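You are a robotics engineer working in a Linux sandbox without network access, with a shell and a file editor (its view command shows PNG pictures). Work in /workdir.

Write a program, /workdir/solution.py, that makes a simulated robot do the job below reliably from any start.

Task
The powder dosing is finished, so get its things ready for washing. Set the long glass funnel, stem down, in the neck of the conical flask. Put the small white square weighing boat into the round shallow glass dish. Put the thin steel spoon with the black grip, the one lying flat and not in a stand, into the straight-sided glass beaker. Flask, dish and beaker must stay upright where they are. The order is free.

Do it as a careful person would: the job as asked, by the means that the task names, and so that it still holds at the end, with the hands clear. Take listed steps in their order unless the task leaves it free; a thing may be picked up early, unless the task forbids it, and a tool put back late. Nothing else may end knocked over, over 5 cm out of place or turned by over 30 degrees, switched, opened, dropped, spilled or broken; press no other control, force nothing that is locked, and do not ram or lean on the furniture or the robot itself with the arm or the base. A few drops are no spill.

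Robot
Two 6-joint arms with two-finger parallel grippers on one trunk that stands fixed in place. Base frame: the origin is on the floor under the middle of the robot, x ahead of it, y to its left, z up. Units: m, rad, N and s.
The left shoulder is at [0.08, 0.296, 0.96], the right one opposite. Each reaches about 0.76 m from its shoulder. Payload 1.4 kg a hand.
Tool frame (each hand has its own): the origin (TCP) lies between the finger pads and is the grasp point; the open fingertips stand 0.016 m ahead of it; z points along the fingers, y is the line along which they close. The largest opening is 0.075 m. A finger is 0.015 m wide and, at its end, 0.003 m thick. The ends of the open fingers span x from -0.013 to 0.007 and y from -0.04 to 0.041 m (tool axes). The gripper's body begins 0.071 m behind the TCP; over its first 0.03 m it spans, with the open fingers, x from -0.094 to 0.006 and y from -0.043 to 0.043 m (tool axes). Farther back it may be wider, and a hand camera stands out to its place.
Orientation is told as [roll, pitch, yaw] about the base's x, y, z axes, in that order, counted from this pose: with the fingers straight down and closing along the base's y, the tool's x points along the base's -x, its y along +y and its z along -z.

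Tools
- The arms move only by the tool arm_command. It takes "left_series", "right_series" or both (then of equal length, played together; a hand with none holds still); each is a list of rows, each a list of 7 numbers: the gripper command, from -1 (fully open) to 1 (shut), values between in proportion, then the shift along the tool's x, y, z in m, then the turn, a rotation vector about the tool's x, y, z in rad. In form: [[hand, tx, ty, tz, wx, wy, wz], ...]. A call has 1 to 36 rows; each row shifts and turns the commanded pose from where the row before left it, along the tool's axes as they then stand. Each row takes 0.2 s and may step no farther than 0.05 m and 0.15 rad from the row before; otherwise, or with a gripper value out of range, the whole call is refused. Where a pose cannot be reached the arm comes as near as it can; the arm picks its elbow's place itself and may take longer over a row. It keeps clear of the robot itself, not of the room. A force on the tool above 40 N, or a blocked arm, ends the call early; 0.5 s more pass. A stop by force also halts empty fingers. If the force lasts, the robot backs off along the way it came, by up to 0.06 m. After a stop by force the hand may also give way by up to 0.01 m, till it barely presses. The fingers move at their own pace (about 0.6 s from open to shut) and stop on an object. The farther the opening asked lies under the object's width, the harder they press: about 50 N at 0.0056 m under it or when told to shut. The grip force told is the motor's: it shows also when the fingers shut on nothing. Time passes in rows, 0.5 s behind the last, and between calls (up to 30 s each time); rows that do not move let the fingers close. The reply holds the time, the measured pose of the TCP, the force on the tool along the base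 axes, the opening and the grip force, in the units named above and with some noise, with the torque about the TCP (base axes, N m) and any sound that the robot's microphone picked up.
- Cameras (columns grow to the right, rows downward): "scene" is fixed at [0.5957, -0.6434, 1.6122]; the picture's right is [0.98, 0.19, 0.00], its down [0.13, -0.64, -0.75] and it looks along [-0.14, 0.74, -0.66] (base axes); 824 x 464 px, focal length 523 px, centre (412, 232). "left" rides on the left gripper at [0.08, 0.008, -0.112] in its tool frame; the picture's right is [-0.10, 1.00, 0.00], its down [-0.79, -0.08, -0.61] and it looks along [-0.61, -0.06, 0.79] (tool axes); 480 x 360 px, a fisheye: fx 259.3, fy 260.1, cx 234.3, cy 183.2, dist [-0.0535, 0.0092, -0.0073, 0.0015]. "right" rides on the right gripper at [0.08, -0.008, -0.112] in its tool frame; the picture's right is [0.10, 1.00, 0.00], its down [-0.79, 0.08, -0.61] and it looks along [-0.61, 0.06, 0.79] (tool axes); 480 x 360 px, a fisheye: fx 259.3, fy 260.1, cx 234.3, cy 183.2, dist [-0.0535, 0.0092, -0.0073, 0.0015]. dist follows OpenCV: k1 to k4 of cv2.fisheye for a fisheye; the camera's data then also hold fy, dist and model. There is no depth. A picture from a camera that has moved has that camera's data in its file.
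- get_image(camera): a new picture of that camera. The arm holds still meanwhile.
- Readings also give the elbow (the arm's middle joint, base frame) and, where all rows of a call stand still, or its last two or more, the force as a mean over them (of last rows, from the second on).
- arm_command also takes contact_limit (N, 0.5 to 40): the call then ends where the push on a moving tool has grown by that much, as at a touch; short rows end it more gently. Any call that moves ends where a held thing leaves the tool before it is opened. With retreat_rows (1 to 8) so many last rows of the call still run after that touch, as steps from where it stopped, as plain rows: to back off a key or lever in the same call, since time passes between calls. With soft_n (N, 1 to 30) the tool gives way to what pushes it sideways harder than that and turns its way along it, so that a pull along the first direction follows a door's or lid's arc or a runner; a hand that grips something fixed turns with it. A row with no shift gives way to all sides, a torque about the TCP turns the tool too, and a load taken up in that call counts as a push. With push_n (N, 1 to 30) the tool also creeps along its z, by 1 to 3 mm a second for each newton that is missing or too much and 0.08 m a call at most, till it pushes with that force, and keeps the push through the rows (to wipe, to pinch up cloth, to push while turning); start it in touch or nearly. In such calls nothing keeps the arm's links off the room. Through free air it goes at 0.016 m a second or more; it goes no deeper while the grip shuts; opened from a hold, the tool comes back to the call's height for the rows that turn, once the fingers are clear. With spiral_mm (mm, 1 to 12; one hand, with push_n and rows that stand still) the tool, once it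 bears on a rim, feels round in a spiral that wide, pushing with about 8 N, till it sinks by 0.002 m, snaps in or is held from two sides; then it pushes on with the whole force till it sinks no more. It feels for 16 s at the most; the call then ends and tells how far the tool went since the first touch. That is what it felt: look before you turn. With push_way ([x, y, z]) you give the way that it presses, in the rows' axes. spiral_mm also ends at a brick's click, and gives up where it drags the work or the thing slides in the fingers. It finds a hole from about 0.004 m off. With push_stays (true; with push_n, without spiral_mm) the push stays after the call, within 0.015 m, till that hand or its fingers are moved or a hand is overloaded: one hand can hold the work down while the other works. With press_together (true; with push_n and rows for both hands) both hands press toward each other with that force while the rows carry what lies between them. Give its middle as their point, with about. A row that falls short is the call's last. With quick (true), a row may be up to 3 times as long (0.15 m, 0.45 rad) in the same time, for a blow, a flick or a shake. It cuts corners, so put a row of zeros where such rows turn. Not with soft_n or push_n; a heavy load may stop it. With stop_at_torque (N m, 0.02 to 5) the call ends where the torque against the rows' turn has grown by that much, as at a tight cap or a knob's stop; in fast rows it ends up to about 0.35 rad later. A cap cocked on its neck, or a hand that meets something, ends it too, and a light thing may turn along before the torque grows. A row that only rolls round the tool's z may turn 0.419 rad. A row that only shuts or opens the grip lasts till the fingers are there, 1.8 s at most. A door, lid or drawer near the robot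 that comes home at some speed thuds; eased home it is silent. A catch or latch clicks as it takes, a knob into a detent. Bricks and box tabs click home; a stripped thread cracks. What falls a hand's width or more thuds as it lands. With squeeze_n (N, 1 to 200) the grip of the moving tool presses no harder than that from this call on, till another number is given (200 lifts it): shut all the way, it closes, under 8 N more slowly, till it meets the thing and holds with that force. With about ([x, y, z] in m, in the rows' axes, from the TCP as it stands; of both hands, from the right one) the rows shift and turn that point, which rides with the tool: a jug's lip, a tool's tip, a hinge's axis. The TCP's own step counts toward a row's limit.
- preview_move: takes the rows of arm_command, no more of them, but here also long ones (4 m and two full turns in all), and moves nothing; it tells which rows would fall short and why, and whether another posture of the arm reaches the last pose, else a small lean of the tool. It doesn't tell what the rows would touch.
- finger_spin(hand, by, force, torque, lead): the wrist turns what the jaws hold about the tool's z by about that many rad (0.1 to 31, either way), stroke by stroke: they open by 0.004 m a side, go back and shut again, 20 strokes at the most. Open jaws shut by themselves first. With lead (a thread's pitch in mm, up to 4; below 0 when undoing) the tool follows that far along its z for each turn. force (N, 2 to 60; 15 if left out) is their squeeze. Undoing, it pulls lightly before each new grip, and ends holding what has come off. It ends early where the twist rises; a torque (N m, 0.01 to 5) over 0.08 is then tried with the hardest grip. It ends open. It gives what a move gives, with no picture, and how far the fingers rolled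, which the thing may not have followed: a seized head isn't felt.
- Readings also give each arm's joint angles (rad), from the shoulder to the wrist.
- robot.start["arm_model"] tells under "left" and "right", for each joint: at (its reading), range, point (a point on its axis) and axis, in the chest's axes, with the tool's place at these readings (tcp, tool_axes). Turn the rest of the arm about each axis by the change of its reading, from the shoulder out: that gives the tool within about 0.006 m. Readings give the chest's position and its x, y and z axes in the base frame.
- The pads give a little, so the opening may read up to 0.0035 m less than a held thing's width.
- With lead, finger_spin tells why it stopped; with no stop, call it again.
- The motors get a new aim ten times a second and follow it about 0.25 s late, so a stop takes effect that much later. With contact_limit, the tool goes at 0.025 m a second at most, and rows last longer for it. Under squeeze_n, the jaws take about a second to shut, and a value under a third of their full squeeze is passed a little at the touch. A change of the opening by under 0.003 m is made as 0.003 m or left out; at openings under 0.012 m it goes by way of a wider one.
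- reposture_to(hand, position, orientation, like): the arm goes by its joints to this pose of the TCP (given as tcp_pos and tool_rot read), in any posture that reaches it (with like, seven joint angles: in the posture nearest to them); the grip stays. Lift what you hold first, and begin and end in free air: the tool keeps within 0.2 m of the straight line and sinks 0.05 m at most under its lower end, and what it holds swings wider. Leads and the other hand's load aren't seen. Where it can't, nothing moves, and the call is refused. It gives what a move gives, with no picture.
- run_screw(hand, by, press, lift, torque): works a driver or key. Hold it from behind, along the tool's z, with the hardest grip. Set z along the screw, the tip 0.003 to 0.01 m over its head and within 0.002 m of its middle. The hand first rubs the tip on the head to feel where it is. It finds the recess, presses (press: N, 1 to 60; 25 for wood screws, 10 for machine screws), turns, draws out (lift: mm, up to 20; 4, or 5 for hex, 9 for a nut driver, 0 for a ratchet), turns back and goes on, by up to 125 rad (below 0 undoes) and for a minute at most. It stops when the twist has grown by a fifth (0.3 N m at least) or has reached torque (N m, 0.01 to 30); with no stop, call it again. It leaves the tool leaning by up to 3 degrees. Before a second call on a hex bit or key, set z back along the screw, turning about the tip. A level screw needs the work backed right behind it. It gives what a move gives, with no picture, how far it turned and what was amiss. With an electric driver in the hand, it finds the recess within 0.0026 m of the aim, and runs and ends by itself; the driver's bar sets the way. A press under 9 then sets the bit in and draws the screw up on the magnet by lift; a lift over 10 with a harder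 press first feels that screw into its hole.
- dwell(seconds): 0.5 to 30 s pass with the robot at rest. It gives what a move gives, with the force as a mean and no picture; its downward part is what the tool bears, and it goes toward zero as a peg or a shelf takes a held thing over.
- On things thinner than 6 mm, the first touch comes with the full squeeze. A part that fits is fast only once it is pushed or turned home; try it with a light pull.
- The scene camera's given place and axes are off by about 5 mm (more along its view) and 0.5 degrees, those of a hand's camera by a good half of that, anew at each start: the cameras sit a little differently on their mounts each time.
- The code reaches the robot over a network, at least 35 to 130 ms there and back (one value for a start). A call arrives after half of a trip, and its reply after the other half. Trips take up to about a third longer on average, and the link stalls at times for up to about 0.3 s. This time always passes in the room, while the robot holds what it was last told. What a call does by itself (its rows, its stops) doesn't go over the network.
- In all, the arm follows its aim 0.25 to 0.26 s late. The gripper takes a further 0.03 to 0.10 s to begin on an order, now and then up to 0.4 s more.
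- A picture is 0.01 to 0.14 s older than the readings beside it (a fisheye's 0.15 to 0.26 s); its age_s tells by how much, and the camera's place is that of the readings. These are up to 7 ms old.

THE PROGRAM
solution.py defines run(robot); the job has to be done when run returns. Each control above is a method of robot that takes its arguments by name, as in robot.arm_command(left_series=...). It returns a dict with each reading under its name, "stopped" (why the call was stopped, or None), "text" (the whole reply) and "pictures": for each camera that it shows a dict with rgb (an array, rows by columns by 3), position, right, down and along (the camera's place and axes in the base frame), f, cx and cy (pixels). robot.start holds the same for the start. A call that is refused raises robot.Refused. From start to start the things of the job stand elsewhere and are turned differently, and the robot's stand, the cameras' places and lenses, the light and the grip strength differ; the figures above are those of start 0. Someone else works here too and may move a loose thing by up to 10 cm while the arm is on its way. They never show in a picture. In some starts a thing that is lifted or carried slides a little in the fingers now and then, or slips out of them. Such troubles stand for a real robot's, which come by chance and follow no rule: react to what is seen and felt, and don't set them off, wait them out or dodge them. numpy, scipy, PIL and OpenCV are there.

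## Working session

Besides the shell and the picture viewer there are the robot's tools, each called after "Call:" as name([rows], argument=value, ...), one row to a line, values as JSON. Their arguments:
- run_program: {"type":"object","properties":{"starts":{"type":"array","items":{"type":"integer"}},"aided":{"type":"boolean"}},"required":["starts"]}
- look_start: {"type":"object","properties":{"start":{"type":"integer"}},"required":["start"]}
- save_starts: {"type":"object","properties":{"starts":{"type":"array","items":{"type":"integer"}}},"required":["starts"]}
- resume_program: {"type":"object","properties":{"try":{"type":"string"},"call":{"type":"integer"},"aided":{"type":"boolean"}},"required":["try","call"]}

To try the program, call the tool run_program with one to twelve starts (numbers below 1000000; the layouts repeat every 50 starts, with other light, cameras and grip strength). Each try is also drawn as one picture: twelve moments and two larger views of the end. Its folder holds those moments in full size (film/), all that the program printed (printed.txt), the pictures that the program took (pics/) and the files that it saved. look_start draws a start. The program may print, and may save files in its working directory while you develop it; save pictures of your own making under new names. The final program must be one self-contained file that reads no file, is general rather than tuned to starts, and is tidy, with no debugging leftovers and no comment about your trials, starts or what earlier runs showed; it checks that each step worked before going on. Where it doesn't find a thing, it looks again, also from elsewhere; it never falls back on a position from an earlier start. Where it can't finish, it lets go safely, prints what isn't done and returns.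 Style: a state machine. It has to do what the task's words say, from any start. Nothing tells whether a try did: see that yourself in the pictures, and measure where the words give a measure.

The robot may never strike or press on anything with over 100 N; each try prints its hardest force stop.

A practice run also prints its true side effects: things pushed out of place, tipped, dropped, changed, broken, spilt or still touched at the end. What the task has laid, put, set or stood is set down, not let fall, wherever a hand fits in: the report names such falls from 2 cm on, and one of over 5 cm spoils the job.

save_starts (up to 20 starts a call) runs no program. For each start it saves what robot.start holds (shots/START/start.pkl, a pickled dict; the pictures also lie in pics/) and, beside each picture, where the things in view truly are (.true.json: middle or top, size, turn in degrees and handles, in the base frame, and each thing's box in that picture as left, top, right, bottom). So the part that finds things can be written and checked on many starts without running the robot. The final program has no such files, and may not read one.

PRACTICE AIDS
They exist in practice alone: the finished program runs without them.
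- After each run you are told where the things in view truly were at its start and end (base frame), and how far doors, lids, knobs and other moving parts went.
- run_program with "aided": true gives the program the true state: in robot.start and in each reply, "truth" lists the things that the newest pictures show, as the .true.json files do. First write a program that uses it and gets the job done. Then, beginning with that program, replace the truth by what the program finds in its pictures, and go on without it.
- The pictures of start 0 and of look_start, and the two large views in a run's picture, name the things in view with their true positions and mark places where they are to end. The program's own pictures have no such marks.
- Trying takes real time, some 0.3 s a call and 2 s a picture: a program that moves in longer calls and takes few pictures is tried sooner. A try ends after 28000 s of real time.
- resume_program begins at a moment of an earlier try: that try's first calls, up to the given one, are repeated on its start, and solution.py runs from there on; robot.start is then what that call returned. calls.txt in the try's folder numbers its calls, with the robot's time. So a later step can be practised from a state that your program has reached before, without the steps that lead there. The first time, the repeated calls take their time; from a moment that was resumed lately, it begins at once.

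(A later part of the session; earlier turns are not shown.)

```bash
cd /workdir; cat parts/p3_world.py
```

```text
# ---------------------------------------------------------------------- what the robot knows

NAMES = ("beaker", "funnel", "flask", "dish", "spoon", "boat")
VESSEL = {"boat": "dish", "spoon": "beaker", "funnel": "flask"}
BENCH_AREA = np.array([[0.33, -0.56], [0.9, 0.56]])
# The merit of an outline that confirms a thing at its place, and the merit that finds it anew.
SEEN = {"beaker": 0.22, "funnel": 0.22, "flask": 0.22, "dish": 0.27, "spoon": 0.42, "boat": 0.22, "gripper": 0.22}
SEEN_OFF_BENCH = {"funnel": 0.22, "spoon": 0.25, "boat": 0.22}
FOUND = {"beaker": 0.37, "funnel": 0.34, "flask": 0.34, "dish": 0.36, "spoon": 0.45, "boat": 0.34}
SLIP = {"boat": spread([0.001, 0, 0.001], [0, 3 * DEG, 0]),         # how each may slide in the fingers
        "spoon": spread([0.005, 0, 0.005], [0, 14 * DEG, 0]), "funnel": spread([0.007, 0, 0.004], [0, 12 * DEG, 0])}


class Arm:
    """One arm: its readings and, by the belief's calibration, where it truly is."""

    ZEROS = 2 * DEG                                           # spreads: of the joints' zeros,
    SAG = 0.003                                               # of their give per N m,
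    ROOT = spread(0.006, 0.3 * DEG)                           # of the arm's footing,
    PLAY = np.array([0.15, 0.15, 0.2, 0.3, 0.35, 0.35]) * DEG  # of the joints from stop to stop
    MOUNT = spread([0.003, 0.002, 0.0035], 0.3 * DEG)         # and of the camera on the hand

    def __init__(self, hand, belief, start):
        self.hand, self.belief = hand, belief
        self.slots, self.mount_slots = belief.claim(21), belief.claim(6)
        self.joints, self.opening = self.joints_in(start), start[hand + "_opening"]
        self.grip, self.lead = -1.0, np.zeros(6)              # as commanded: the fingers; the aim's lead on the joints
        self.mount = compose(inverse(links(hand, self.joints)[3]), camera_pose(start["pictures"][hand]))

    def joints_in(self, reading):
        q, s = reading[self.hand + "_joint angles"], -SIDE[self.hand]
        return np.array([s * q[0], q[1], q[3], q[4], s * (q[5] - np.pi / 2), s * q[6]])

    def read(self, reading):
        joints = self.joints_in(reading)
        travel = np.linalg.norm(joints - self.joints)
        if travel > 0.004:
            self.belief.forget(self.slots[15:], 0.9 * np.exp(-travel / 0.7))
        self.joints, self.opening = joints, reading[self.hand + "_opening"]

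    def joint_errors(self, joints, states):
        upper, fore, wrist, tool = links(self.hand, joints)
        s, e, w, h = (np.sum(point * spin(2, joints[..., 0])[..., 0], -1) for point in
                      (upper[0], fore[0], wrist[0], tool[0] - apply(tool[1], HAND - 0.05 * UP)))
        torques = 9.8 * np.stack([1.1 * e + 0.5 * w + 1.45 * h - 3.05 * s, 0.5 * w + 1.45 * h - 1.95 * e,
                                  1.2 * (h - w)], -1)
        v = states[..., self.slots]
        sag = (0.002 + self.SAG * v[..., 6:9]) * torques
        return self.ZEROS * v[..., :6] + self.PLAY * v[..., 15:] + sag @ np.eye(6)[1:4]

    def footing(self, states):
        root = arm_root(self.hand), np.eye(3)
        return compose(twisted(root, self.ROOT * states[..., self.slots[9:15]]), inverse(root))

    def frames(self, joints, states=None):
        """True frames of the links for joint readings."""
        states = self.belief.mean if states is None else states
        footing = self.footing(states)
        return [compose(footing, frame) for frame in links(self.hand, joints + self.joint_errors(joints, states))]

    def pose_at(self, states):
        return self.frames(self.joints, states)[3]

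    def pose(self):
        return self.pose_at(self.belief.mean)

    def mount_at(self, states):
        return twisted(self.mount, self.MOUNT * states[..., self.mount_slots])

    def camera(self):
        return Body(self.hand, np.r_[self.slots, self.mount_slots],
                    lambda states: compose(self.pose_at(states), self.mount_at(states)))

    def solve(self, pose):
        """Joint readings that truly put the tool at the poses, and the room left to the arm's limits (m)."""
        true, reach = joints_for(self.hand, compose(inverse(self.footing(self.belief.mean)), pose))
        joints = true - self.joint_errors(true - self.joint_errors(true, self.belief.mean), self.belief.mean)
        return joints, np.minimum(joint_room(joints), reach - 0.002)

    def balls(self, joints, opening):
        frames = self.frames(joints)
        return np.concatenate([placed(frame, balls) for frame, balls in
                               zip(frames, LINK_BALLS + (hand_balls(self.hand, opening),))], -2)


class Thing(Body):
    """One of the job's things; it rests on the bench, or has a holder: a hand or a vessel."""

    def __init__(self, name, belief):
        super().__init__(name, belief.claim(6), None)
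        self.own, self.belief, self.holder, self.doubt = self.slots, belief, None, None
        self.known, self.sought, self.fallen = False, True, False
        self.sightings = {}             # whether each camera's newest picture shows it; None if it can't tell
        self.witnesses, self.merit = set(), 0.0     # the cameras that have seen it where it was found, and how well
        self.bed = self.backdrop = None             # its pose and the scene before it was taken up

    def pose(self):
        return self.pose_at(self.belief.mean)

    def seen(self):
        return True in self.sightings.values()

    def missed(self):
        return False in self.sightings.values() and not self.seen()

    def rest(self, pose, shape):
        doubt = spread([0.02, 0.02, 0], [0, 0, 10 * DEG * (self.name in VESSEL)])
        self.belief.forget(self.own)
        self.slots, self.doubt, self.holder, self.sightings = self.own, doubt, None, {}
        self.shape, self.known, self.witnesses = shape, True, set()
        self.pose_at = lambda states: twisted(pose, doubt * states[..., self.own])

    def attach(self, holder, seat, doubt):
        if self.holder is None:
            self.bed = self.pose()
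        self.belief.forget(self.own)
        self.slots, self.doubt, self.holder, self.sightings = np.r_[self.own, holder.slots], doubt, holder, {}
        self.pose_at = lambda states: compose(holder.pose_at(states), twisted(seat, doubt * states[..., self.own]))

    def lose(self):
        self.known, self.sought, self.holder, self.sightings, self.merit = False, True, None, {}, 0.0

    def seat(self):
        return compose(inverse(self.holder.pose()), self.pose())

    def loosen(self, by):
        self.belief.loosen(self.own, np.divide(by, self.doubt, out=np.zeros(6), where=self.doubt > 0))


class World:
    """Keeps track of arms, cameras and things."""

    def __init__(self, robot):
        self.robot, self.belief, self.rng = robot, Belief(), np.random.default_rng(0)
        self.arms = {hand: Arm(hand, self.belief, robot.start) for hand in SIDE}
        self.things = {name: Thing(name, self.belief) for name in NAMES}
        self.trial = Thing("spoon", self.belief)
        slots, given = self.belief.claim(6), camera_pose(robot.start["pictures"]["scene"])
        doubt = spread(0.006, 0.45 * DEG)
        self.scene = Body("scene", slots, lambda states: twisted(given, doubt * states[..., slots]))

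    def calibrate_mount(self, arm, picture):
        """Finds how the camera sits on its hand from the open fingers in its picture."""
        view = View(picture, Body(arm.hand, arm.mount_slots, arm.mount_at))
        fingers = Body("gripper", arm.mount_slots, lambda states: twisted((np.zeros(3), np.eye(3)), 0 * states[..., :6]))
        merit, _, state = self.best_fit(view, fingers)
        if merit > SEEN["gripper"]:
            self.belief.fit([(view, fingers)], state, (1.5, 1), keep=True)

    def view(self, camera, picture):
        """The picture, with all that the robot's own body hides marked."""
        view = View(picture, self.scene if camera == "scene" else self.arms[camera].camera())
        eye = view.pose_at(self.belief.mean)
        for arm in self.arms.values():
            if arm.hand != camera:
                view.hide(arm.balls(arm.joints, arm.opening), eye, 0.004)
                continue
            mount = arm.mount_at(self.belief.mean)
            finger = np.vstack([FINGER_EDGE, [[-0.06, 0.0375, -0.06], [0.006, 0.0375, -0.06]]])
            for side in (1, -1):
                view.hide_hull((finger + [0, (arm.opening - OPEN) / 2, 0]) * [1, side, 1], mount)
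            view.hide_hull(np.array(list(itertools.product((-0.09, 0.008), (-0.052, 0.052), (-0.061, -0.07)))), mount)
        return view

    def best_fit(self, view, thing, count=1200):
        """The best match of a thing near its believed pose: merit, share in view and state."""
        states = self.belief.draws(np.union1d(view.slots, thing.slots), count, self.rng)
        rough = view.match(thing.shape, thing.pose_at(states), view.pose_at(states), 2, 2)[0]
        best = -np.inf, 0.0, 0.0, None
        for k in [0, *np.argsort(-rough)[:3]]:
            state, cost = self.belief.fit([(view, thing)], states[k])
            merit, share = view.match(thing.shape, thing.pose_at(state), view.pose_at(state))
            if merit - 0.004 * cost > best[0] and cost < 30:
                best = merit - 0.004 * cost, merit / max(share, 0.3), share, state
        return best[1:]

    def track(self, view, thing):
        """Whether the view shows the thing about where it is believed to be; None if it can't tell."""
        thing.sightings[view.name] = None
        if view.match(thing.shape, thing.pose(), view.pose_at(self.belief.mean))[1] < 0.25:
            return None
        fits, shape = {}, thing.shape
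        for thing.shape in {shape} | {posture[0] for posture in POSTURES[thing.name] if thing.fallen}:
            fits[thing.shape] = self.best_fit(view, thing)
        best = max(fits, key=lambda each: fits[each][0])
        merit, share, state = fits[best]
        NOTE(view, thing, merit, share)
        seen = merit >= (SEEN_OFF_BENCH if thing.holder else SEEN)[thing.name]
        thing.shape = best if seen else shape
        if seen:
            self.belief.fit([(view, thing)], state, (1.5, 1), keep=True)
            thing.sightings[view.name] = True
            thing.witnesses.add(view.name)
            thing.sought &= len(thing.witnesses) < 2
        elif share > 0.5 or state is None:
            thing.sightings[view.name], thing.merit = False, 0.0
        return thing.sightings[view.name]

    def sweep(self, view, posture, area, yaws):
        """The best place for a thing in this posture on this part of the bench, with its merit."""
        shape, eye = posture[0], view.pose_at(self.belief.mean)
        x, y = (grid.ravel() for grid in np.meshgrid(*(np.arange(a, b, 0.005) for a, b in area.T)))
        spots = (np.stack([x, y, BENCH + 0 * x], -1) - eye[0]) @ eye[1]
        inside = (spots[:, 2] > 0) & (np.abs(view.project(spots) - view.centre) < view.centre + 20).all(1)
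        x, y, rough = x[inside], y[inside], []
        for yaw, part in itertools.product(yaws, range(0, len(x), 4000)):
            poses = resting(posture, x[part:part + 4000], y[part:part + 4000], yaw)
            merit = view.match(shape, poses, eye, 2 if view.name == "scene" else 3, 2)[0] - view.doubt(shape, poses, eye)
            rough += [(merit[k], *poses[0][k, :2], yaw) for k in np.argsort(-merit)[:12]]
        tried, best = [], (0.0, None)
        for _, *place in sorted(rough, reverse=True):
            if len(tried) < 10 and all((np.abs(np.subtract(place, old)) > [0.008, 0.008, 0.15]).any() for old in tried):
                tried.append(place)
                self.trial.rest(resting(posture, *place), shape)
                state, cost = self.belief.fit([(view, self.trial)], windows=(4, 3, 2.5, 2, 1.5, 1))
                pose, camera = self.trial.pose_at(state), view.pose_at(state)
                merit, share = view.match(shape, pose, camera)
                merit = merit / max(share, 0.75) - view.doubt(shape, pose, camera) - 0.004 * cost
                if merit > best[0]:
                    best = merit, pose
        return best

    def find(self, view, thing):
        """Searches the bench in this view for a thing that is unknown or has left its place."""
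        area, yaw = BENCH_AREA, 0.0
        if not thing.sought:
            area = np.clip(thing.pose()[0][:2] + [[-0.14], [0.14]], *BENCH_AREA)
            yaw = yaw_of(thing.pose())
        usable, eye = view.usable.copy(), view.pose_at(self.belief.mean)
        for other in self.things.values():
            if other is not thing and other.sightings.get(view.name):
                points = outline(other.shape, compose(inverse(other.pose()), eye)[0])[0]
                view.hide(placed(other.pose(), np.c_[points, np.full(len(points), 0.001)]), eye, 0)
        finds = []
        for posture in POSTURES[thing.name][:1 + thing.fallen]:
            lies = posture[2] in (80, 90)
            yaws = np.arange(0, 360, 5) if lies else np.arange(0, 90 if thing.name in VESSEL else 1, 15)
            near = (np.cos(yaws * DEG) > 0.97) | (not lies) | thing.fallen
            for some in (yaws[near], yaws[~near]):
                finds.append((*self.sweep(view, posture, area, yaw + some * DEG), posture[0]))
                if finds[-1][0] > FOUND[thing.name]:
                    break
        view.usable = usable
        merit, pose, shape = max(finds, key=lambda find: find[0])
        NOTE(view, thing, merit, -1 if merit > max(FOUND[thing.name], thing.merit) else -2)
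        if merit > max(FOUND[thing.name], thing.merit):
            thing.rest(pose, shape)
            thing.merit = merit
            self.track(view, thing)

    def study(self, camera, picture):
        """Takes in all that one picture shows; returns it as a backdrop."""
        view = self.view(camera, picture)
        own = self.arms.get(camera, False)            # a hand's camera can't tell how its load has slid
        missing = [thing for thing in self.things.values() if thing.known and thing.holder is not own]
        missing.sort(key=lambda thing: thing.holder is not None)
        views = {thing: view.against(*thing.backdrop) if camera == "scene" and thing.holder and thing.backdrop else view
                 for thing in missing}
        for thing in missing:
            thing.loosen(spread(0.0004, 0.2 * DEG))
        for _ in range(2):
            missing = [thing for thing in missing if self.track(views[thing], thing) is False]
        for thing in self.things.values():
            if thing in missing and isinstance(thing.holder, Arm):
                thing.loosen(SLIP[thing.name])
                self.track(views[thing], thing)
            elif thing.sought and not thing.sightings.get(camera) or thing in missing and thing.holder is None:
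                self.find(view, thing)
        SHOW(self, view, views)
        return view.gray, view.usable


def NOTE(*a): pass
def SHOW(*a): pass
```

```bash
cd /workdir; cat parts/p4_plan.py
```

```text
# ---------------------------------------------------------------------------------- planning

PROFILES = {                                  # shells about each thing's z: radius + 1j * height
    "beaker": np.array([0.036, 0.036 + 0.095j]),
    "flask": np.array([0.042, 0.042 + 0.01j, 0.0165 + 0.107j, 0.0175 + 0.145j]),
    "dish": np.array([0.044, 0.044 + 0.014j]),
    "funnel": np.array([0.004 - 0.142j, 0.004, 0.045 + 0.094j, 0.094j]),
    "spoon": np.array([0.006 - 0.112j, 0.003 - 0.014j, 0.02 - 0.013j, 0.02 + 0.013j, 0.013j]),
    "boat": np.array([0.03, 0.03 + 0.01j, 0.01j])}
LOAD_BALLS = {
    "funnel": np.vstack([beads([0, 0, -0.138, 0.004], [0, 0, 0, 0.005], 11),
                         beads([0, 0, 0.02, 0.013], [0, 0, 0.065, 0.03], 3),
                         np.c_[ring(0.037, 0.087, 10, LINE)[0], np.full(10, 0.009)]]),
    "spoon": np.vstack([beads([0, 0, -0.106, 0.006], [0, 0, -0.025, 0.004], 7), [[0, 0, 0, 0.016]]]),
    "boat": np.c_[ring(0.024, 0.005, 8, LINE)[0], np.full(8, 0.005)]}
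WIDTH = {"boat": 0.045, "spoon": 0.032, "funnel": 0.0095}         # where each is gripped
WIDE = {"boat": 0.07, "spoon": 0.052, "funnel": 0.036}            # opening on the way to it
LOOSE = {"boat": 0.054, "spoon": 0.05, "funnel": 0.05}            # and after letting go
FINGERTIP = np.array([0.006, 0, 0.018])
STEM_GRIP = 0.014                                                 # below the funnel's cone
LOW_END = {"boat": 0.0, "spoon": SPOON_LENGTH, "funnel": FUNNEL_STEM}
ENOUGH, PLENTY = 0.002, 0.02                                      # margins of reach and clearance
NOBODY = np.zeros((0, 4))                                         # no balls of another arm to keep clear of


class Trouble(Exception):
    """A step could not be done, or did not work."""


def pick_one(poses, index):
    return poses[0][index], poses[1][index]


def worth_of(margin):
    """The last millimetres of a margin count most."""
    return margin - 3 * np.maximum(0.008 - margin, 0)


def grid(*ranges):
    return [values.ravel() for values in np.meshgrid(*ranges)]


def grips(name):
    """Ways to take a thing: tool poses in its frame, and what each costs over the best way."""
    if name == "boat":
        side, tilt = grid(np.arange(4) * 90, np.arange(20, 53, 4))
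        axes = tool_axes(side * DEG, tilt * DEG)
        return (0.002 * UP - axes @ FINGERTIP, axes), 1e-4 * np.abs(tilt - 30)
    if name == "spoon":
        skew, roll, tilt = grid((-8, 0, 8), (-14, -7, 0, 7, 14), np.arange(3, 37, 3))
        axes = spin(0, skew * DEG) @ spin(2, roll * DEG) @ spin(1, (90 - tilt) * DEG)
        tips = np.stack([SPOON_GRIP[0] - 0.0035 - 0.0004 * np.abs(roll), 0 * tilt, 0.0003 * tilt], -1)
        return (tips - axes @ FINGERTIP, axes), 1e-4 * (np.abs(tilt - 15) + 5 * np.abs(roll) + 4 * np.abs(skew))
    roll, tilt = grid(np.arange(-45, 46, 15), np.arange(5, 31, 5))
    axes = spin(2, roll * DEG) @ spin(1, (90 - tilt) * DEG)
    return (-STEM_GRIP * UP - axes @ [-0.002, 0, 0.003], axes), 1e-4 * (np.abs(tilt - 15) + 0.7 * np.abs(roll))


def spare_grips(thing):
    """Ways to take a fallen spoon or funnel, and the same in its frame when it is laid down anew."""
    if thing.pose()[1][2, 2] < -0.5:                                  # a standing spoon is tipped past its balance
        side, tilt = grid(np.arange(4) * 90, (-35, -28, -20, 48, 52))
        axes = spin(1, np.pi) @ tool_axes(np.pi * (tilt > 0), tilt * DEG)
        ways = -0.005 * UP - axes @ [-0.002, 0, 0.009], axes
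        return (compose((np.zeros(3), spin(2, side * DEG)), ways),
                compose((np.array([-0.004, 0, 0]), spin(1, 25 * DEG)), ways))
    ways, costs = grips(thing.name)
    ways = pick_one(ways, costs < 0.002)
    mirrored = compose((-0.034 * UP * (thing.name == "funnel"), spin(0, np.pi)), ways)
    ways = np.vstack([ways[0], mirrored[0]]), np.vstack([ways[1], mirrored[1]])
    return ways, ways


def squared(name, seat):
    """A thing's pose in the tool frame once the closing fingers have centred and aligned it."""
    across = unit(seat[1][1] * [1, 1, 0]) if name == "funnel" else np.rint(seat[1][1])
    return seat[0] * [1, 0, 1], turn(np.cross(seat[1] @ across, [0, 1, 0])) @ seat[1]


def above(grasp, height=0.035):
    """A pose from which the hand looks at a thing and goes down to it."""
    return shifted(grasp, height * UP - 0.025 * grasp[1][..., 2])


def lowering(name, grip, vessel, way, depth):
    """Tool poses that hold a thing over (depth 0) or down in (depth 1) its vessel.

    way holds the fingers' heading, how far the thing's top leans that way, and how much the
    last pose is eased (0 to 1) for an arm that is short of room."""
    heading, lean, ease, depth = np.broadcast_arrays(*np.moveaxis(way, -1, 0), depth)
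    if name == "funnel":                                              # it turns about the middle of the neck
        lean = lean * (1 - 0.8 * depth)
        ahead, height = 0 * depth, FLASK_HEIGHT - 0.01 + 0 * depth
        along = (1 - depth) * (FUNNEL_STEM + 0.022) + depth * (STEM_GRIP + 0.023)
    elif name == "spoon":                                             # the grip has to end inside the rim
        ahead, along = -depth * (0.005 + 0.05 * np.sin(lean)), SPOON_LENGTH + 0 * depth
        height = (1 - depth) * (BEAKER_HEIGHT + 0.02) + depth * (0.008 + 0.008 * ease)
    else:
        ahead, along, height = -0.006 * ease, 0 * depth, 0.0075 - 0.02 * np.sin(lean) + 0.03 * (1 - depth)
    facing = spin(2, heading)
    axes = facing @ spin(1, lean) @ spin(2, -np.arctan2(grip[1][1, 2], grip[1][0, 2]))
    position = vessel + ahead[..., None] * facing[..., 0] + height[..., None] * UP + along[..., None] * axes[..., 2]
    return compose((position, axes), grip)


def withdrawn(name, pose):
    """Where the hand goes when it has let go."""
    back, up = {"boat": (0.02, 0.045), "spoon": (0.06, 0.02), "funnel": (0.07, 0.015)}[name]
    way = pose[1][..., 2] if name == "boat" else unit(pose[1][..., 2] * [1, 1, 0])
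    return shifted(pose, up * UP - back * way)


class Planner:
    """Finds poses and paths that the arms reach and that touch nothing."""

    def __init__(self, world):
        self.world = world

    def other(self, arm):
        return next(other for other in self.world.arms.values() if other is not arm)

    def load_of(self, arm):
        return next(((thing.name, thing.seat()) for thing in self.world.things.values() if thing.holder is arm), None)

    def clearance(self, arm, joints, opening, load=None, work=(), others=None, beyond=0.01):
        """The least gap at each posture. The fingers and the load may come near the things named in work."""
        balls, tool = arm.balls(joints, opening), arm.frames(joints)[3]
        leeway = 0.014 * bool(work) * (np.linalg.norm(balls[..., :3] - tool[0][..., None, :], axis=-1) < 0.055)
        own = balls.shape[-2]
        if load:
            balls = np.concatenate([balls, placed(compose(tool, load[1]), LOAD_BALLS[load[0]])], -2)
        points = balls[..., :3]
        gaps = points[..., 2] - BENCH + bool(work) * (np.arange(balls.shape[-2]) >= own)
        gaps[..., :own] += leeway
        free_to = np.full(gaps.shape, 0.585)          # the bench is taken to be free only up to the job's things
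        for thing in self.world.things.values():
            if not thing.known:
                continue
            profile, (position, axes) = PROFILES[thing.name], thing.bed if thing.holder else thing.pose()
            far = max((position[0] + axes[0, 2] * profile.imag + profile.real * np.hypot(*axes[0, :2]))) + 0.025
            free_to = np.maximum(free_to, far - 1.2 * np.maximum(np.abs(points[..., 1] - position[1]) - 0.05, 0))
            if work[:1] == (thing.name,) or isinstance(thing.holder, Arm):
                continue
            position, axes = thing.pose()
            count = own if thing.name in work else None
            local = (points[..., :count, :] - position) @ axes
            flat = (np.hypot(local[..., 0], local[..., 1]) + 1j * local[..., 2])[..., None] - profile[:-1]
            steps = np.diff(profile)
            apart = np.abs(flat - np.clip((flat / steps).real, 0, 1) * steps).min(-1)
            gaps[..., :count] = np.minimum(gaps[..., :count], apart + (leeway if count else 0))
        gaps = np.minimum(gaps, free_to + beyond - points[..., 0])
        if others is None:
            others = self.other(arm).balls(self.other(arm).joints, OPEN)
        flat = points.reshape(-1, 3)
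        for ball in others[(np.abs(others[:, :3] - np.clip(others[:, :3], flat.min(0), flat.max(0))) < 0.1).all(1)]:
            gaps = np.minimum(gaps, np.linalg.norm(points - ball[:3], axis=-1) - ball[3] - 0.015)
        return (gaps - balls[..., 3]).min(-1)

    def margin(self, arm, poses, opening, load=None, work=(), others=None):
        """The lesser of reach and clearance at each tool pose, up to PLENTY."""
        joints, room = arm.solve(poses)
        room = np.array(np.minimum(room, PLENTY))
        near = room > -0.005
        if near.any():
            room[near] = np.minimum(room[near], self.clearance(arm, joints[near], opening, load, work, others))
        return room

    def placing(self, arm, name, grip, others=None):
        """The best way to put a thing, held so, into its vessel: worth, margin and way."""
        vessel = self.world.things[VESSEL[name]].pose()[0]
        straight = np.arctan2(*(vessel - arm_root(arm.hand))[1::-1])
        leans = np.array({"boat": [0, -5], "spoon": [16, 19, 22], "funnel": [0, -5, -10]}[name])
        swing, lean, ease = grid(np.arange(-60, 61, 10), leans, [0] if name == "funnel" else [0, 0.5, 1])
        ways, work = np.stack([straight + swing * DEG, lean * DEG, ease], -1), (name, VESSEL[name])
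        last = lowering(name, grip, vessel, ways, 1)
        margin = np.minimum(*(self.margin(arm, pose, LOOSE[name], None, work, others)
                              for pose in (last, withdrawn(name, last))))
        cost = 4e-5 * np.abs(swing) + 4e-4 * np.abs(lean - leans[0]) + 0.005 * ease
        best = np.argsort(cost - worth_of(margin))[:20]
        poses = lowering(name, grip, vessel, ways[best, None], np.array([0, 0.4, 0.8, 1]))
        margin = np.minimum(margin[best], self.margin(arm, poses, WIDTH[name], (name, inverse(grip)), work, others).min(1))
        worth = worth_of(margin) - cost[best]
        return worth.max(), margin[worth.argmax()], ways[best[worth.argmax()]]

    def grasping(self, arm, name, grasps, others=None):
        """The margin of grasps on the way down and while the fingers close."""
        stages = [(above(grasps), WIDE[name])] + [(grasps, opening) for opening in np.linspace(WIDE[name], WIDTH[name], 3)]
        return np.min([self.margin(arm, poses, opening, None, (name,), others) for poses, opening in stages], 0)

    def taking(self, thing):
        """The best hand and grip for taking a thing and putting it into its vessel: margin, arm, grip, way."""
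        ways, costs = grips(thing.name)
        grasps, best = compose(thing.pose(), ways), (-np.inf, -np.inf, None, None, None)
        for arm in self.world.arms.values():
            margins = self.grasping(arm, thing.name, grasps, NOBODY)
            worths = worth_of(margins) - 0.002 * np.abs(arm.solve(grasps)[0][:, 5])
            for k in np.argsort(costs - worths):
                if worths[k] - costs[k] > best[0] and margins[k] > -0.005:
                    grip = inverse(squared(thing.name, inverse(pick_one(ways, k))))
                    worth, margin, way = self.placing(arm, thing.name, grip, NOBODY)
                    worth = min(worths[k], worth) + 0.1 * (worths[k] + worth - 2 * PLENTY) - costs[k]
                    if worth > best[0]:
                        best = worth, min(margins[k], margin), arm, pick_one(ways, k), way
        return best[1:]

    def relaying(self, thing):
        """The best way to lay a thing down anew, its low end to the robot: margin, arm, grip, last tool pose."""
        name, position = thing.name, thing.pose()[0]
        x, y, yaw = grid((0.41, 0.45, 0.49), position[1] + np.arange(-0.16, 0.17, 0.04), np.arange(-90, 91, 15) * DEG)
        x = x + LOW_END[name] * np.cos(yaw)
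        places = resting(POSTURES[name][0], x, y, yaw)
        costs = 0.008 * np.abs(yaw) + 0.02 * np.hypot(x - position[0], y - position[1])
        (ways, laid), best = spare_grips(thing), (-np.inf, -np.inf, None, None, None)
        for arm in self.world.arms.values():
            margins = self.grasping(arm, name, compose(thing.pose(), ways), NOBODY)
            for k in np.argsort(-margins)[:min(8, np.sum(margins > -ENOUGH))]:
                poses, load = compose(places, pick_one(laid, k)), (name, inverse(pick_one(laid, k)))
                margin = np.minimum(*(self.margin(arm, each, WIDE[name], load, (name,), NOBODY)
                                      for each in (poses, above(poses))))
                worths = worth_of(margin) + worth_of(margins[k]) - costs
                j = worths.argmax()
                if worths[j] > best[0]:
                    best = worths[j], min(margins[k], margin[j]), arm, pick_one(ways, k), pick_one(poses, j)
        return best[1:]

    def lookout(self, arm, point, along, others, used):
        """A pose from which this arm's camera sees a point from near by, if possible along a given
        line and away from the used places; or None."""
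        straight = np.arctan2(*(point - arm_root(arm.hand))[1::-1])
        swing, tilt, distance = grid(np.arange(-45, 46, 15), (35, 45, 55, 65), (0.2, 0.25, 0.3, 0.36, 0.43))
        axes = tool_axes(straight + swing * DEG, tilt * DEG)
        eye = point - distance[:, None] * (axes @ [-0.35, 0, 0.94])
        poses = eye - axes @ arm.mount[0], axes
        sight = point + np.linspace(0.3, 1, 12)[:, None, None] * (eye - point)
        free = (np.linalg.norm(sight[..., None, :] - others[:, :3], axis=-1) - others[:, 3]).min((0, 2))
        margin = self.margin(arm, poses, OPEN, others=others + [0, 0, 0, 0.02])
        worth = margin + 0.5 * np.minimum(free, 0.04) - 0.06 * distance + 0.015 * np.abs(unit(point - eye) @ along)
        worth -= sum(0.02 * (np.linalg.norm(poses[0] - place, axis=1) < 0.08) for place in used)
        worth = np.where(margin > 0.012, worth, -1)
        return pick_one(poses, worth.argmax()) if worth.max() > -1 else None

    def route(self, arm, goal):
        """A smooth path of joint angles to the goal that keeps its distance from everything."""
        share = np.linspace(0, 1, 31)[:, None]
        line = arm.joints + share * (goal - arm.joints)
        bulges = np.hstack([6.75 * share * (1 - share) ** 2, 6.75 * share ** 2 * (1 - share)])
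        load, opening = self.load_of(arm), arm.opening
        plenty, beyond = (0.024, 0.024) if load and load[0] == "boat" else (0.035, 0.01)
        ends = self.clearance(arm, line[[0, -1]], opening, load)
        wanted, least = (np.minimum(ends + slope * np.hstack([share, 1 - share]), most).min(1)
                         for slope, most in ((0.15, plenty), (0.1, 0.009)))
        lift = joints_for(arm.hand, shifted(links(arm.hand, line[[0, -1]])[3], 0.005 * UP))[0] - line[[0, -1]]
        bends, clear = np.arange(16)[:, None, None] * np.clip(lift, -0.04, 0.04), 0
        for sigma in (0.04, 0.1, 0.2, 0.15, 0.1, 0.06, 0.06, 0.3, 0.2, 0.15, 0.1, 0.06, 0.04, 0):
            paths = np.clip(line + bulges @ bends, np.minimum(JOINT_LOW + 0.03, line), np.maximum(JOINT_HIGH - 0.03, line))
            lack = np.maximum(wanted[1::2] - self.clearance(arm, paths[:, 1::2], opening, load, beyond=beyond), 0)
            height = links(arm.hand, paths)[3][0][..., 2].mean(1) * bool(load)          # a load is carried low
            k = (lack.max(1) + lack.mean(1) + 0.004 * np.square(bends).sum((1, 2)) + 0.2 * height).argmin()
            path, clear = paths[k], clear + (lack[k].max() < 0.008)
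            if clear == 2 or not bends[k].any() and clear:
                break
            scatter = sigma * self.world.rng.normal(size=(32, 2, 6)) * [0.6, 1, 1, 1, 0.5, 0.5]
            bends = np.vstack([bends[k] * np.linspace(0.4, 1, 4)[:, None, None], bends[k] + scatter])
        if (self.clearance(arm, path, opening, load, beyond=beyond) < least - 0.003).any():
            raise Trouble(f"no free path for the {arm.hand} arm")
        return path
```

```bash
cd /workdir; cat parts/p5_task.py
```

```text
# ------------------------------------------------------------------------------------ moving

class Driver:
    """Moves the arms to true poses and takes the pictures."""

    LAG = np.array([0.17, 0.55, 0.4, 0.4, 0.25, 0.25]) * DEG      # how far friction keeps each joint behind its aim

    def __init__(self, robot, world, planner):
        self.robot, self.world, self.planner = robot, world, planner

    def look(self, *cameras):
        return {camera: self.world.study(camera, self.robot.get_image(camera=camera)["pictures"][camera])
                for camera in cameras}

    def send(self, arm, steps, **options):
        rows = [[float(arm.grip), *map(float, step)] for step in steps]
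        reply = self.robot.arm_command(**{arm.hand + "_series": rows}, **options)
        for each in self.world.arms.values():
            each.read(reply)
        for thing in self.world.things.values():
            if thing.holder is arm:
                thing.loosen(SLIP[thing.name] * min(len(rows) / 60, 0.5))
        if reply["stopped"]:
            arm.lead = np.zeros(6)
            raise Trouble(f"the {arm.hand} arm stopped: {reply['stopped']}")

    def follow(self, arm, path, pace=1.0, rest=2):
        """Runs along a path of joint angles, easing in and out and leading by the joints' lag."""
        def steps_along(joints):
            poses = links(arm.hand, np.array(joints))[3]
            shift, axes = compose(inverse(pick_one(poses, slice(-1))), pick_one(poses, slice(1, None)))
            return np.hstack([shift, turn_of(axes)])

        effort = np.linalg.norm(steps_along(path).reshape(-1, 2, 3), axis=-1) / [0.028, 0.085]
        progress = np.r_[0, np.cumsum(effort.max(1) + 1e-9)]
        share = np.linspace(0, 1, int(1.3 * progress[-1] / pace) + 2)
        times = (share - 0.6 * np.sin(2 * np.pi * share) / (2 * np.pi)) * progress[-1]
        path = np.stack([np.interp(times, progress, angles) for angles in path.T], -1)
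        aims = [path[0] + arm.lead]
        for joints, move in zip(path[1:], np.diff(path, axis=0)):
            arm.lead = np.clip(arm.lead + 1.5 * move, -self.LAG, self.LAG)
            aims.append(joints + arm.lead)
        steps = steps_along(aims + aims[-1:] * rest)
        for part in np.array_split(steps, (len(steps) - 1) // 36 + 1):
            self.send(arm, part)

    def travel(self, arm, pose, pace=1.0):
        """Goes to a pose by any free path."""
        joints, room = arm.solve(pose)
        if room < -0.003:
            raise Trouble(f"the {arm.hand} arm does not reach")
        self.follow(arm, self.planner.route(arm, joints), pace)

    def glide(self, arm, pose, pace=0.4):
        """Goes straight to a pose near by."""
        share = np.linspace(0, 1, 9)[:, None]
        path = arm.solve(twisted(arm.pose(), share * twist_between(arm.pose(), pose)))[0]
        self.follow(arm, np.clip(path + (1 - share) * (arm.joints - path[0]), JOINT_LOW, JOINT_HIGH), pace, 3)

    def miss(self, arm, pose, point):
        """How far a point that rides with the tool is from where this pose would put it."""
        return apply(arm.pose()[1] - pose[1], point) + arm.pose()[0] - pose[0]

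    def settle(self, arm, pose, point=np.zeros(3), within=0.0015):
        """Glides to a pose, and again while a point that rides with the tool is not there."""
        for _ in range(3):
            askew = np.linalg.norm(twist_between(arm.pose(), pose)[3:])
            if np.linalg.norm(self.miss(arm, pose, point) / within) > 1 or askew > 1.5 * DEG:
                self.glide(arm, pose)

    def open_to(self, arm, opening):
        arm.grip = 1 - 2 * opening / OPEN
        self.send(arm, np.zeros((2, 6)))

    def shut(self, arm, force):
        arm.grip = 1.0
        self.send(arm, np.zeros((8, 6)), squeeze_n=force)

    def park(self, arm):
        """Takes an empty hand out of the way and opens it."""
        pose = np.array([0.3, 0.3 * SIDE[arm.hand], 1.12]), tool_axes(0.0, 35 * DEG)
        if np.linalg.norm(arm.pose()[0] - pose[0]) > 0.04:
            self.travel(arm, pose)
        if arm.grip > -1:
            self.open_to(arm, OPEN)


# ----------------------------------------------------------------------------- state machine

SQUEEZE = {"boat": 3, "spoon": 25, "funnel": 25}
VIEWPOINTS = ((0.40, 0.30, 1.09, 0, 25), (0.46, 0.15, 1.11, -20, 30), (0.46, 0.05, 1.11, -30, 38),
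              (0.36, 0.38, 1.08, 15, 20), (0.34, 0.12, 1.07, -25, 15))        # x, y, z, yaw, tilt of the left hand
TRIES, SETBACKS = 10, 24                                                      # for each thing; in all


class State(enum.Enum):
    RAISE = "lift the hands over the bench"
    SURVEY = "find all things"
    CHOOSE = "pick the next thing, the hand and the grip"
    PREPARE = "set the other hand to watch the vessel"
    APPROACH = "bring the hand over the thing"
    GRASP = "take hold of the thing"
    LIFT = "lift the thing"
    CARRY = "bring the thing over its vessel"
    ALIGN = "line the thing up with the vessel's mouth"
    LOWER = "lower the thing in"
    RELEASE = "let go and draw back"
    CHECK = "see that the thing is in"
    LAY_DOWN = "lay the thing on the bench for a new grip"
    RECOVER = "get clear after a step that failed"
    FINISH = "check the whole job"
    DONE = "nothing more to do"


class Task:
    """Each state has a method of the same name that returns the next state or raises Trouble."""

    def __init__(self, robot):
        self.robot, self.world = robot, World(robot)
        self.planner = Planner(self.world)
        self.driver = Driver(robot, self.world, self.planner)
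        self.done, self.failures = set(), []
        self.grasps, self.carries = dict.fromkeys(VESSEL, 0), 0
        self.thing = self.vessel = self.arm = self.helper = None      # the work in hand
        self.grip = self.way = self.rest_pose = None                  # its plan; with no way, it is only laid anew
        self.posted, self.posts = False, []                           # whether the helper watches, and from where it did

    def run(self):
        state = State.RAISE
        while state is not State.DONE:
            try:
                STEP_NOTE(self, state)
                state = getattr(self, "do_" + state.name.lower())()
            except (Trouble, self.robot.Refused, np.linalg.LinAlgError) as trouble:
                print(f"Could not {state.value}: {trouble}")
                PRINT("TROUBLE", trouble)
                self.failures.append(state)
                state = State.RECOVER if len(self.failures) < SETBACKS + 6 else State.DONE
        for name, vessel in VESSEL.items():
            print(f"The {name} is in the {vessel}." if name in self.done else
                  f"NOT DONE: the {name} has not been seen in the {vessel}.")

    # What the states share.

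    def watch(self, thing, *cameras):
        """Looks till the thing shows at rest, or has twice not shown."""
        unseen = 0
        for _ in range(10):
            before = thing.pose()
            thing.sightings.clear()
            self.driver.look(*cameras)
            unseen += not thing.seen()
            if unseen == 2 or thing.seen() and not differs(before, thing.pose(), 0.005, 4 * DEG):
                return

    def holding(self):
        return self.arm.grip == 1 and self.arm.opening > 0.6 * WIDTH[self.thing.name]

    def check_hold(self):
        if not self.holding():
            raise Trouble(f"the {self.thing.name} has left the fingers")

    def grasp_pose(self):
        return compose(self.thing.pose(), self.grip)

    def lowered(self, depth):
        grip = inverse(self.thing.seat()) if self.thing.holder is self.arm else self.grip
        return lowering(self.thing.name, grip, self.vessel.pose()[0], self.way, depth)

    def low_end(self):
        """The held thing's lower end, in the tool frame."""
        return compose(self.thing.seat(), (-LOW_END[self.thing.name] * UP, np.eye(3)))[0]

    def is_in(self, thing):
        """Whether the newest pictures show a thing with its lower end on its vessel's floor."""
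        vessel = self.world.things[VESSEL[thing.name]]
        if not (thing.seen() and vessel.known):
            return False
        end = compose(thing.pose(), (-LOW_END[thing.name] * UP, np.eye(3)))[0] - vessel.pose()[0]
        upright = thing.pose()[1][2, 2] > 0.7
        return upright and end[2] < 0.018 and np.hypot(*end[:2]) < (0.018 if thing.name == "boat" else 0.038)

    def post_helper(self, *poses):
        """Brings the free hand to where it sees the vessel's mouth from the side, clear of the
        working hand's way through these poses and into the vessel."""
        arm, last = self.arm, self.lowered(1)
        stops = [arm.solve(pose)[0] for pose in (*poses, self.lowered(0), last, withdrawn(self.thing.name, last))]
        postures = np.vstack([arm.joints] + [np.linspace(a, b, 3) for a, b in itertools.pairwise(stops)])
        mouth = self.vessel.pose()[0] + (PROFILES[self.vessel.name][-1].imag + 0.02) * UP
        pose = self.planner.lookout(self.helper, mouth, last[1][:, 1], np.vstack(arm.balls(postures, OPEN)), self.posts)
        if pose is not None:
            self.posts.append(pose[0])
            self.driver.travel(self.helper, pose)
            self.posted = True

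    def park_helper(self):
        self.posted = False
        self.driver.park(self.helper)

    def park_both(self):
        self.posted = False
        stuck = self.failures.count(State.RECOVER) % 2 == 1           # then the other arm may be in the way
        for arm in sorted(self.world.arms.values(), key=lambda arm: (arm is self.arm) != stuck):
            self.driver.park(arm)

    # The states.

    def do_raise(self):
        pictures = self.robot.start["pictures"]
        self.world.study("scene", pictures["scene"])
        for arm in self.world.arms.values():
            self.world.calibrate_mount(arm, pictures[arm.hand])
            position = arm.pose()[0]
            if position[2] < 1.0:
                self.driver.glide(arm, shifted(arm.pose(), (1.0 - position[2]) * UP), 1.0)
            high = [(np.array([0.3, 0.3 * SIDE[arm.hand], z]), tool_axes(0.0, tilt * DEG))
                    for z, tilt in ((1.05, 15), (1.12, 35))]
            self.driver.follow(arm, np.vstack([np.linspace(a, b, 8) for a, b in itertools.pairwise(
                [arm.joints] + [arm.solve(pose)[0] for pose in high])]))
        return State.SURVEY

    def do_survey(self):
        things = self.world.things.values()
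        self.driver.look("scene", *SIDE)
        for (x, y, z, yaw, tilt), arm in itertools.product(VIEWPOINTS, self.world.arms.values()):
            if not any(thing.sought for thing in things):
                break
            side = SIDE[arm.hand]
            pose = np.array([x, y * side, z]), tool_axes(yaw * side * DEG, tilt * DEG)
            self.driver.park(self.planner.other(arm))
            if self.planner.margin(arm, pose, OPEN) > 0.01:
                self.driver.travel(arm, pose)
                self.driver.look(arm.hand, "scene")
        for thing in things:
            thing.sought = not thing.known
        return State.CHOOSE

    def do_choose(self):
        self.done.update(name for name in VESSEL if self.is_in(self.world.things[name]))
        self.park_both()
        for name in VESSEL:
            thing, vessel = self.world.things[name], self.world.things[VESSEL[name]]
            located = thing.known and vessel.known and (thing.holder is None or thing.seen())
            if name in self.done or not located or self.grasps[name] >= TRIES or len(self.failures) >= SETBACKS:
                continue
            margin, arm, self.grip, self.way = self.planner.taking(thing)
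            PRINT(name, margin, arm and arm.hand)
            if margin < ENOUGH and thing.fallen and name != "boat":
                other = self.planner.relaying(thing)
                PRINT("relay", other)
                if other[0] > margin + ENOUGH:
                    (margin, arm, self.grip, self.rest_pose), self.way = other, None
            if margin > -ENOUGH:
                self.grasps[name] += 1
                self.thing, self.vessel, self.arm, self.helper = thing, vessel, arm, self.planner.other(arm)
                return State.APPROACH if self.way is None else State.PREPARE
        return State.FINISH

    def do_prepare(self):
        self.carries, self.posts = 0, []
        self.thing.backdrop = self.driver.look("scene")["scene"]
        if self.thing.name != "boat":
            self.post_helper(above(self.grasp_pose(), 0.09), self.grasp_pose())
            self.driver.look(self.helper.hand)
        return State.APPROACH

    def do_approach(self):
        arm, thing = self.arm, self.thing
        wide, planned = WIDE[thing.name], self.grasp_pose()
        for height in (0.09, 0.035):
            pose = above(self.grasp_pose(), height)
            if height > 0.05 and self.planner.margin(arm, pose, wide) < 0.01:
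                continue
            if height < 0.05 or self.planner.margin(arm, pose, OPEN) < 0.015:
                self.driver.open_to(arm, wide)
            self.driver.travel(arm, pose)
            self.watch(thing, "scene", arm.hand)
            if not thing.seen():
                thing.lose()
                raise Trouble(f"the {thing.name} is not there")
            if differs(planned, self.grasp_pose(), 0.025, 10 * DEG):
                return State.CHOOSE
        return State.GRASP

    def do_grasp(self):
        arm, thing = self.arm, self.thing
        if self.planner.grasping(arm, thing.name, self.grasp_pose()) < -2 * ENOUGH:
            return State.CHOOSE
        for share in (0.5, 0.1):
            planned = self.grasp_pose()
            self.driver.glide(arm, twisted(planned, share * twist_between(planned, above(planned))))
            self.watch(thing, arm.hand)
            if not thing.seen():
                self.driver.look("scene")
            if thing.missed() or differs(planned, self.grasp_pose(), 0.01, 8 * DEG):
                raise Trouble(f"the {thing.name} is not between the fingers")
        self.driver.settle(arm, self.grasp_pose(), FINGERTIP)
        self.driver.shut(arm, SQUEEZE[thing.name])
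        if not self.holding() or arm.opening > WIDTH[thing.name] + 0.003:
            raise Trouble(f"the fingers did not close on the {thing.name} as planned")
        if self.way is not None:
            self.rest_pose = arm.pose()
        thing.attach(arm, squared(thing.name, compose(inverse(arm.pose()), thing.pose())),
                     spread([0.002, 0.0008, 0.002], np.array([1.5, 2, 1.5]) * DEG))
        return State.LIFT

    def do_lift(self):
        self.driver.glide(self.arm, above(self.arm.pose(), 0.02))
        self.check_hold()
        return State.CARRY

    def do_carry(self):
        arm, name, grip = self.arm, self.thing.name, inverse(self.thing.seat())
        self.carries += 1
        if self.way is None or self.carries > TRIES or len(self.failures) >= SETBACKS:
            return State.LAY_DOWN
        worth, margin, self.way = self.planner.placing(arm, name, grip)
        if self.posted and self.planner.placing(arm, name, grip, NOBODY)[0] > worth + ENOUGH:
            self.park_helper()
            _, margin, self.way = self.planner.placing(arm, name, grip)
        PRINT(margin, self.way)
        if margin < -ENOUGH:
            return State.LAY_DOWN
        pose = shifted(self.lowered(0), 0.025 * UP)
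        if name == "boat" or arm.solve(pose)[1] < 0.003:
            pose = shifted(self.lowered(0), 0.01 * UP)
        self.driver.travel(arm, pose, 0.8)
        return State.ALIGN

    def do_align(self):
        arm, thing, vessel = self.arm, self.thing, self.vessel
        planned = self.lowered(0)
        if not self.posted and (thing.name != "boat" or self.carries > 1):
            self.post_helper()
        for _ in range(5):
            self.check_hold()
            thing.sightings.clear()
            self.watch(vessel, *[self.helper.hand] * self.posted, "scene", arm.hand)
            if not vessel.seen() or thing.name != "boat" and not thing.seen():
                raise Trouble(f"the {thing.name} and the {vessel.name} do not both show")
            aim = self.lowered(0)
            if differs(planned, aim, 0.03, 8 * DEG):
                return State.CARRY
            off = self.driver.miss(arm, aim, self.low_end())
            if np.hypot(*off[:2]) < 0.004 and abs(off[2]) < 0.015 and not differs(aim, arm.pose(), 0.02, 3 * DEG):
                return State.LOWER
            self.driver.settle(arm, aim, self.low_end(), np.array([0.002, 0.002, 0.006]))
        raise Trouble(f"the {thing.name} does not come to rest over the {vessel.name}")

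    def do_lower(self):
        arm, name = self.arm, self.thing.name
        for depth in {"boat": (0.75,), "spoon": (0.4, 0.85), "funnel": (0.2, 0.55, 0.9)}[name]:
            self.driver.glide(arm, self.lowered(depth))
            self.check_hold()
            planned = self.vessel.pose()
            self.driver.look(self.helper.hand if self.posted else arm.hand)
            if differs(planned, self.vessel.pose(), 0.008, np.pi):
                raise Trouble(f"the {self.vessel.name} has moved")
        self.driver.settle(arm, self.lowered(1), self.low_end(), np.array([0.002, 0.002, 0.003]))
        return State.RELEASE

    def do_release(self):
        arm, thing, name = self.arm, self.thing, self.thing.name
        seat = compose(inverse(self.vessel.pose()), compose(self.lowered(1), thing.seat()))
        if name == "funnel":
            seat, doubt = ((FUNNEL_STEM + 0.004) * UP, np.eye(3)), spread([0.006, 0.006, 0.003], [4 * DEG, 4 * DEG, 0])
        elif name == "spoon":
            doubt = spread([0.01, 0.01, 0.005], [10 * DEG, 10 * DEG, 20 * DEG])
        else:
            seat = np.r_[seat[0][:2], 0.004], spin(2, yaw_of(seat))
            doubt = spread([0.005, 0.005, 0.001], [0, 0, 6 * DEG])
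        thing.attach(self.vessel, seat, doubt)
        for opening in (0.013, 0.017, 0.021, 0.025, 0.029) if name == "funnel" else ():
            self.driver.open_to(arm, opening)              # the cone sinks between the fingers step by step
        self.driver.open_to(arm, LOOSE[name])
        self.driver.glide(arm, withdrawn(name, arm.pose()))
        return State.CHECK

    def do_check(self):
        thing = self.thing
        self.driver.look("scene", self.helper.hand, self.arm.hand)
        if not self.is_in(thing):
            self.park_both()
            thing.loosen(thing.doubt)
            self.driver.look("scene", *SIDE)
        PRINT(thing.sightings, thing.seat()[0])
        if not self.is_in(thing):
            thing.sought = thing.fallen = True
            raise Trouble(f"the {thing.name} does not show in the {self.vessel.name}")
        return State.CHOOSE

    def do_lay_down(self):
        arm, thing, pose = self.arm, self.thing, shifted(self.rest_pose, 0.002 * UP)
        self.park_helper()
        self.driver.travel(arm, above(pose), 0.8)
        self.driver.settle(arm, pose, FINGERTIP, 0.003)
        self.driver.open_to(arm, WIDE[thing.name])
        thing.lose()
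        thing.fallen = True
        self.driver.glide(arm, above(arm.pose(), 0.06))
        return State.SURVEY

    def do_recover(self):
        arm, thing, failed = self.arm, self.thing, self.failures[-1]
        if arm is not None and thing.holder is arm:
            self.driver.shut(arm, SQUEEZE[thing.name])
            if self.holding():
                if failed is State.LOWER:
                    self.driver.glide(arm, shifted(arm.pose(), (self.lowered(0)[0][2] - arm.pose()[0][2]) * UP))
                self.park_helper()
                return State.CARRY
            if failed in (State.ALIGN, State.LOWER):
                return State.RELEASE
            thing.lose()
        if failed in (State.GRASP, State.LIFT, State.CARRY, State.LAY_DOWN):
            thing.fallen = True
            self.driver.open_to(arm, WIDE[thing.name])
            if arm.pose()[0][2] < BENCH + 0.08:
                self.driver.glide(arm, above(arm.pose()))
        self.park_both()
        return State.SURVEY if len(self.failures) < SETBACKS else State.FINISH

    def do_finish(self):
        self.park_both()
        self.driver.look("scene", *SIDE)
        placed_things = [self.world.things[name] for name in sorted(self.done)]
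        for thing in placed_things:
            thing.sought = thing.missed()
        if any(thing.sought for thing in placed_things):
            self.driver.look("scene", *SIDE)
        for thing in placed_things:
            if thing.seen() and not self.is_in(thing):
                self.done.remove(thing.name)
                raise Trouble(f"the {thing.name} is no longer in the {VESSEL[thing.name]}")
        self.done.update(name for name in VESSEL if self.is_in(self.world.things[name]))
        return State.DONE


def run(robot):
    Task(robot).run()


def PRINT(*a): pass
def STEP_NOTE(*a): pass
```

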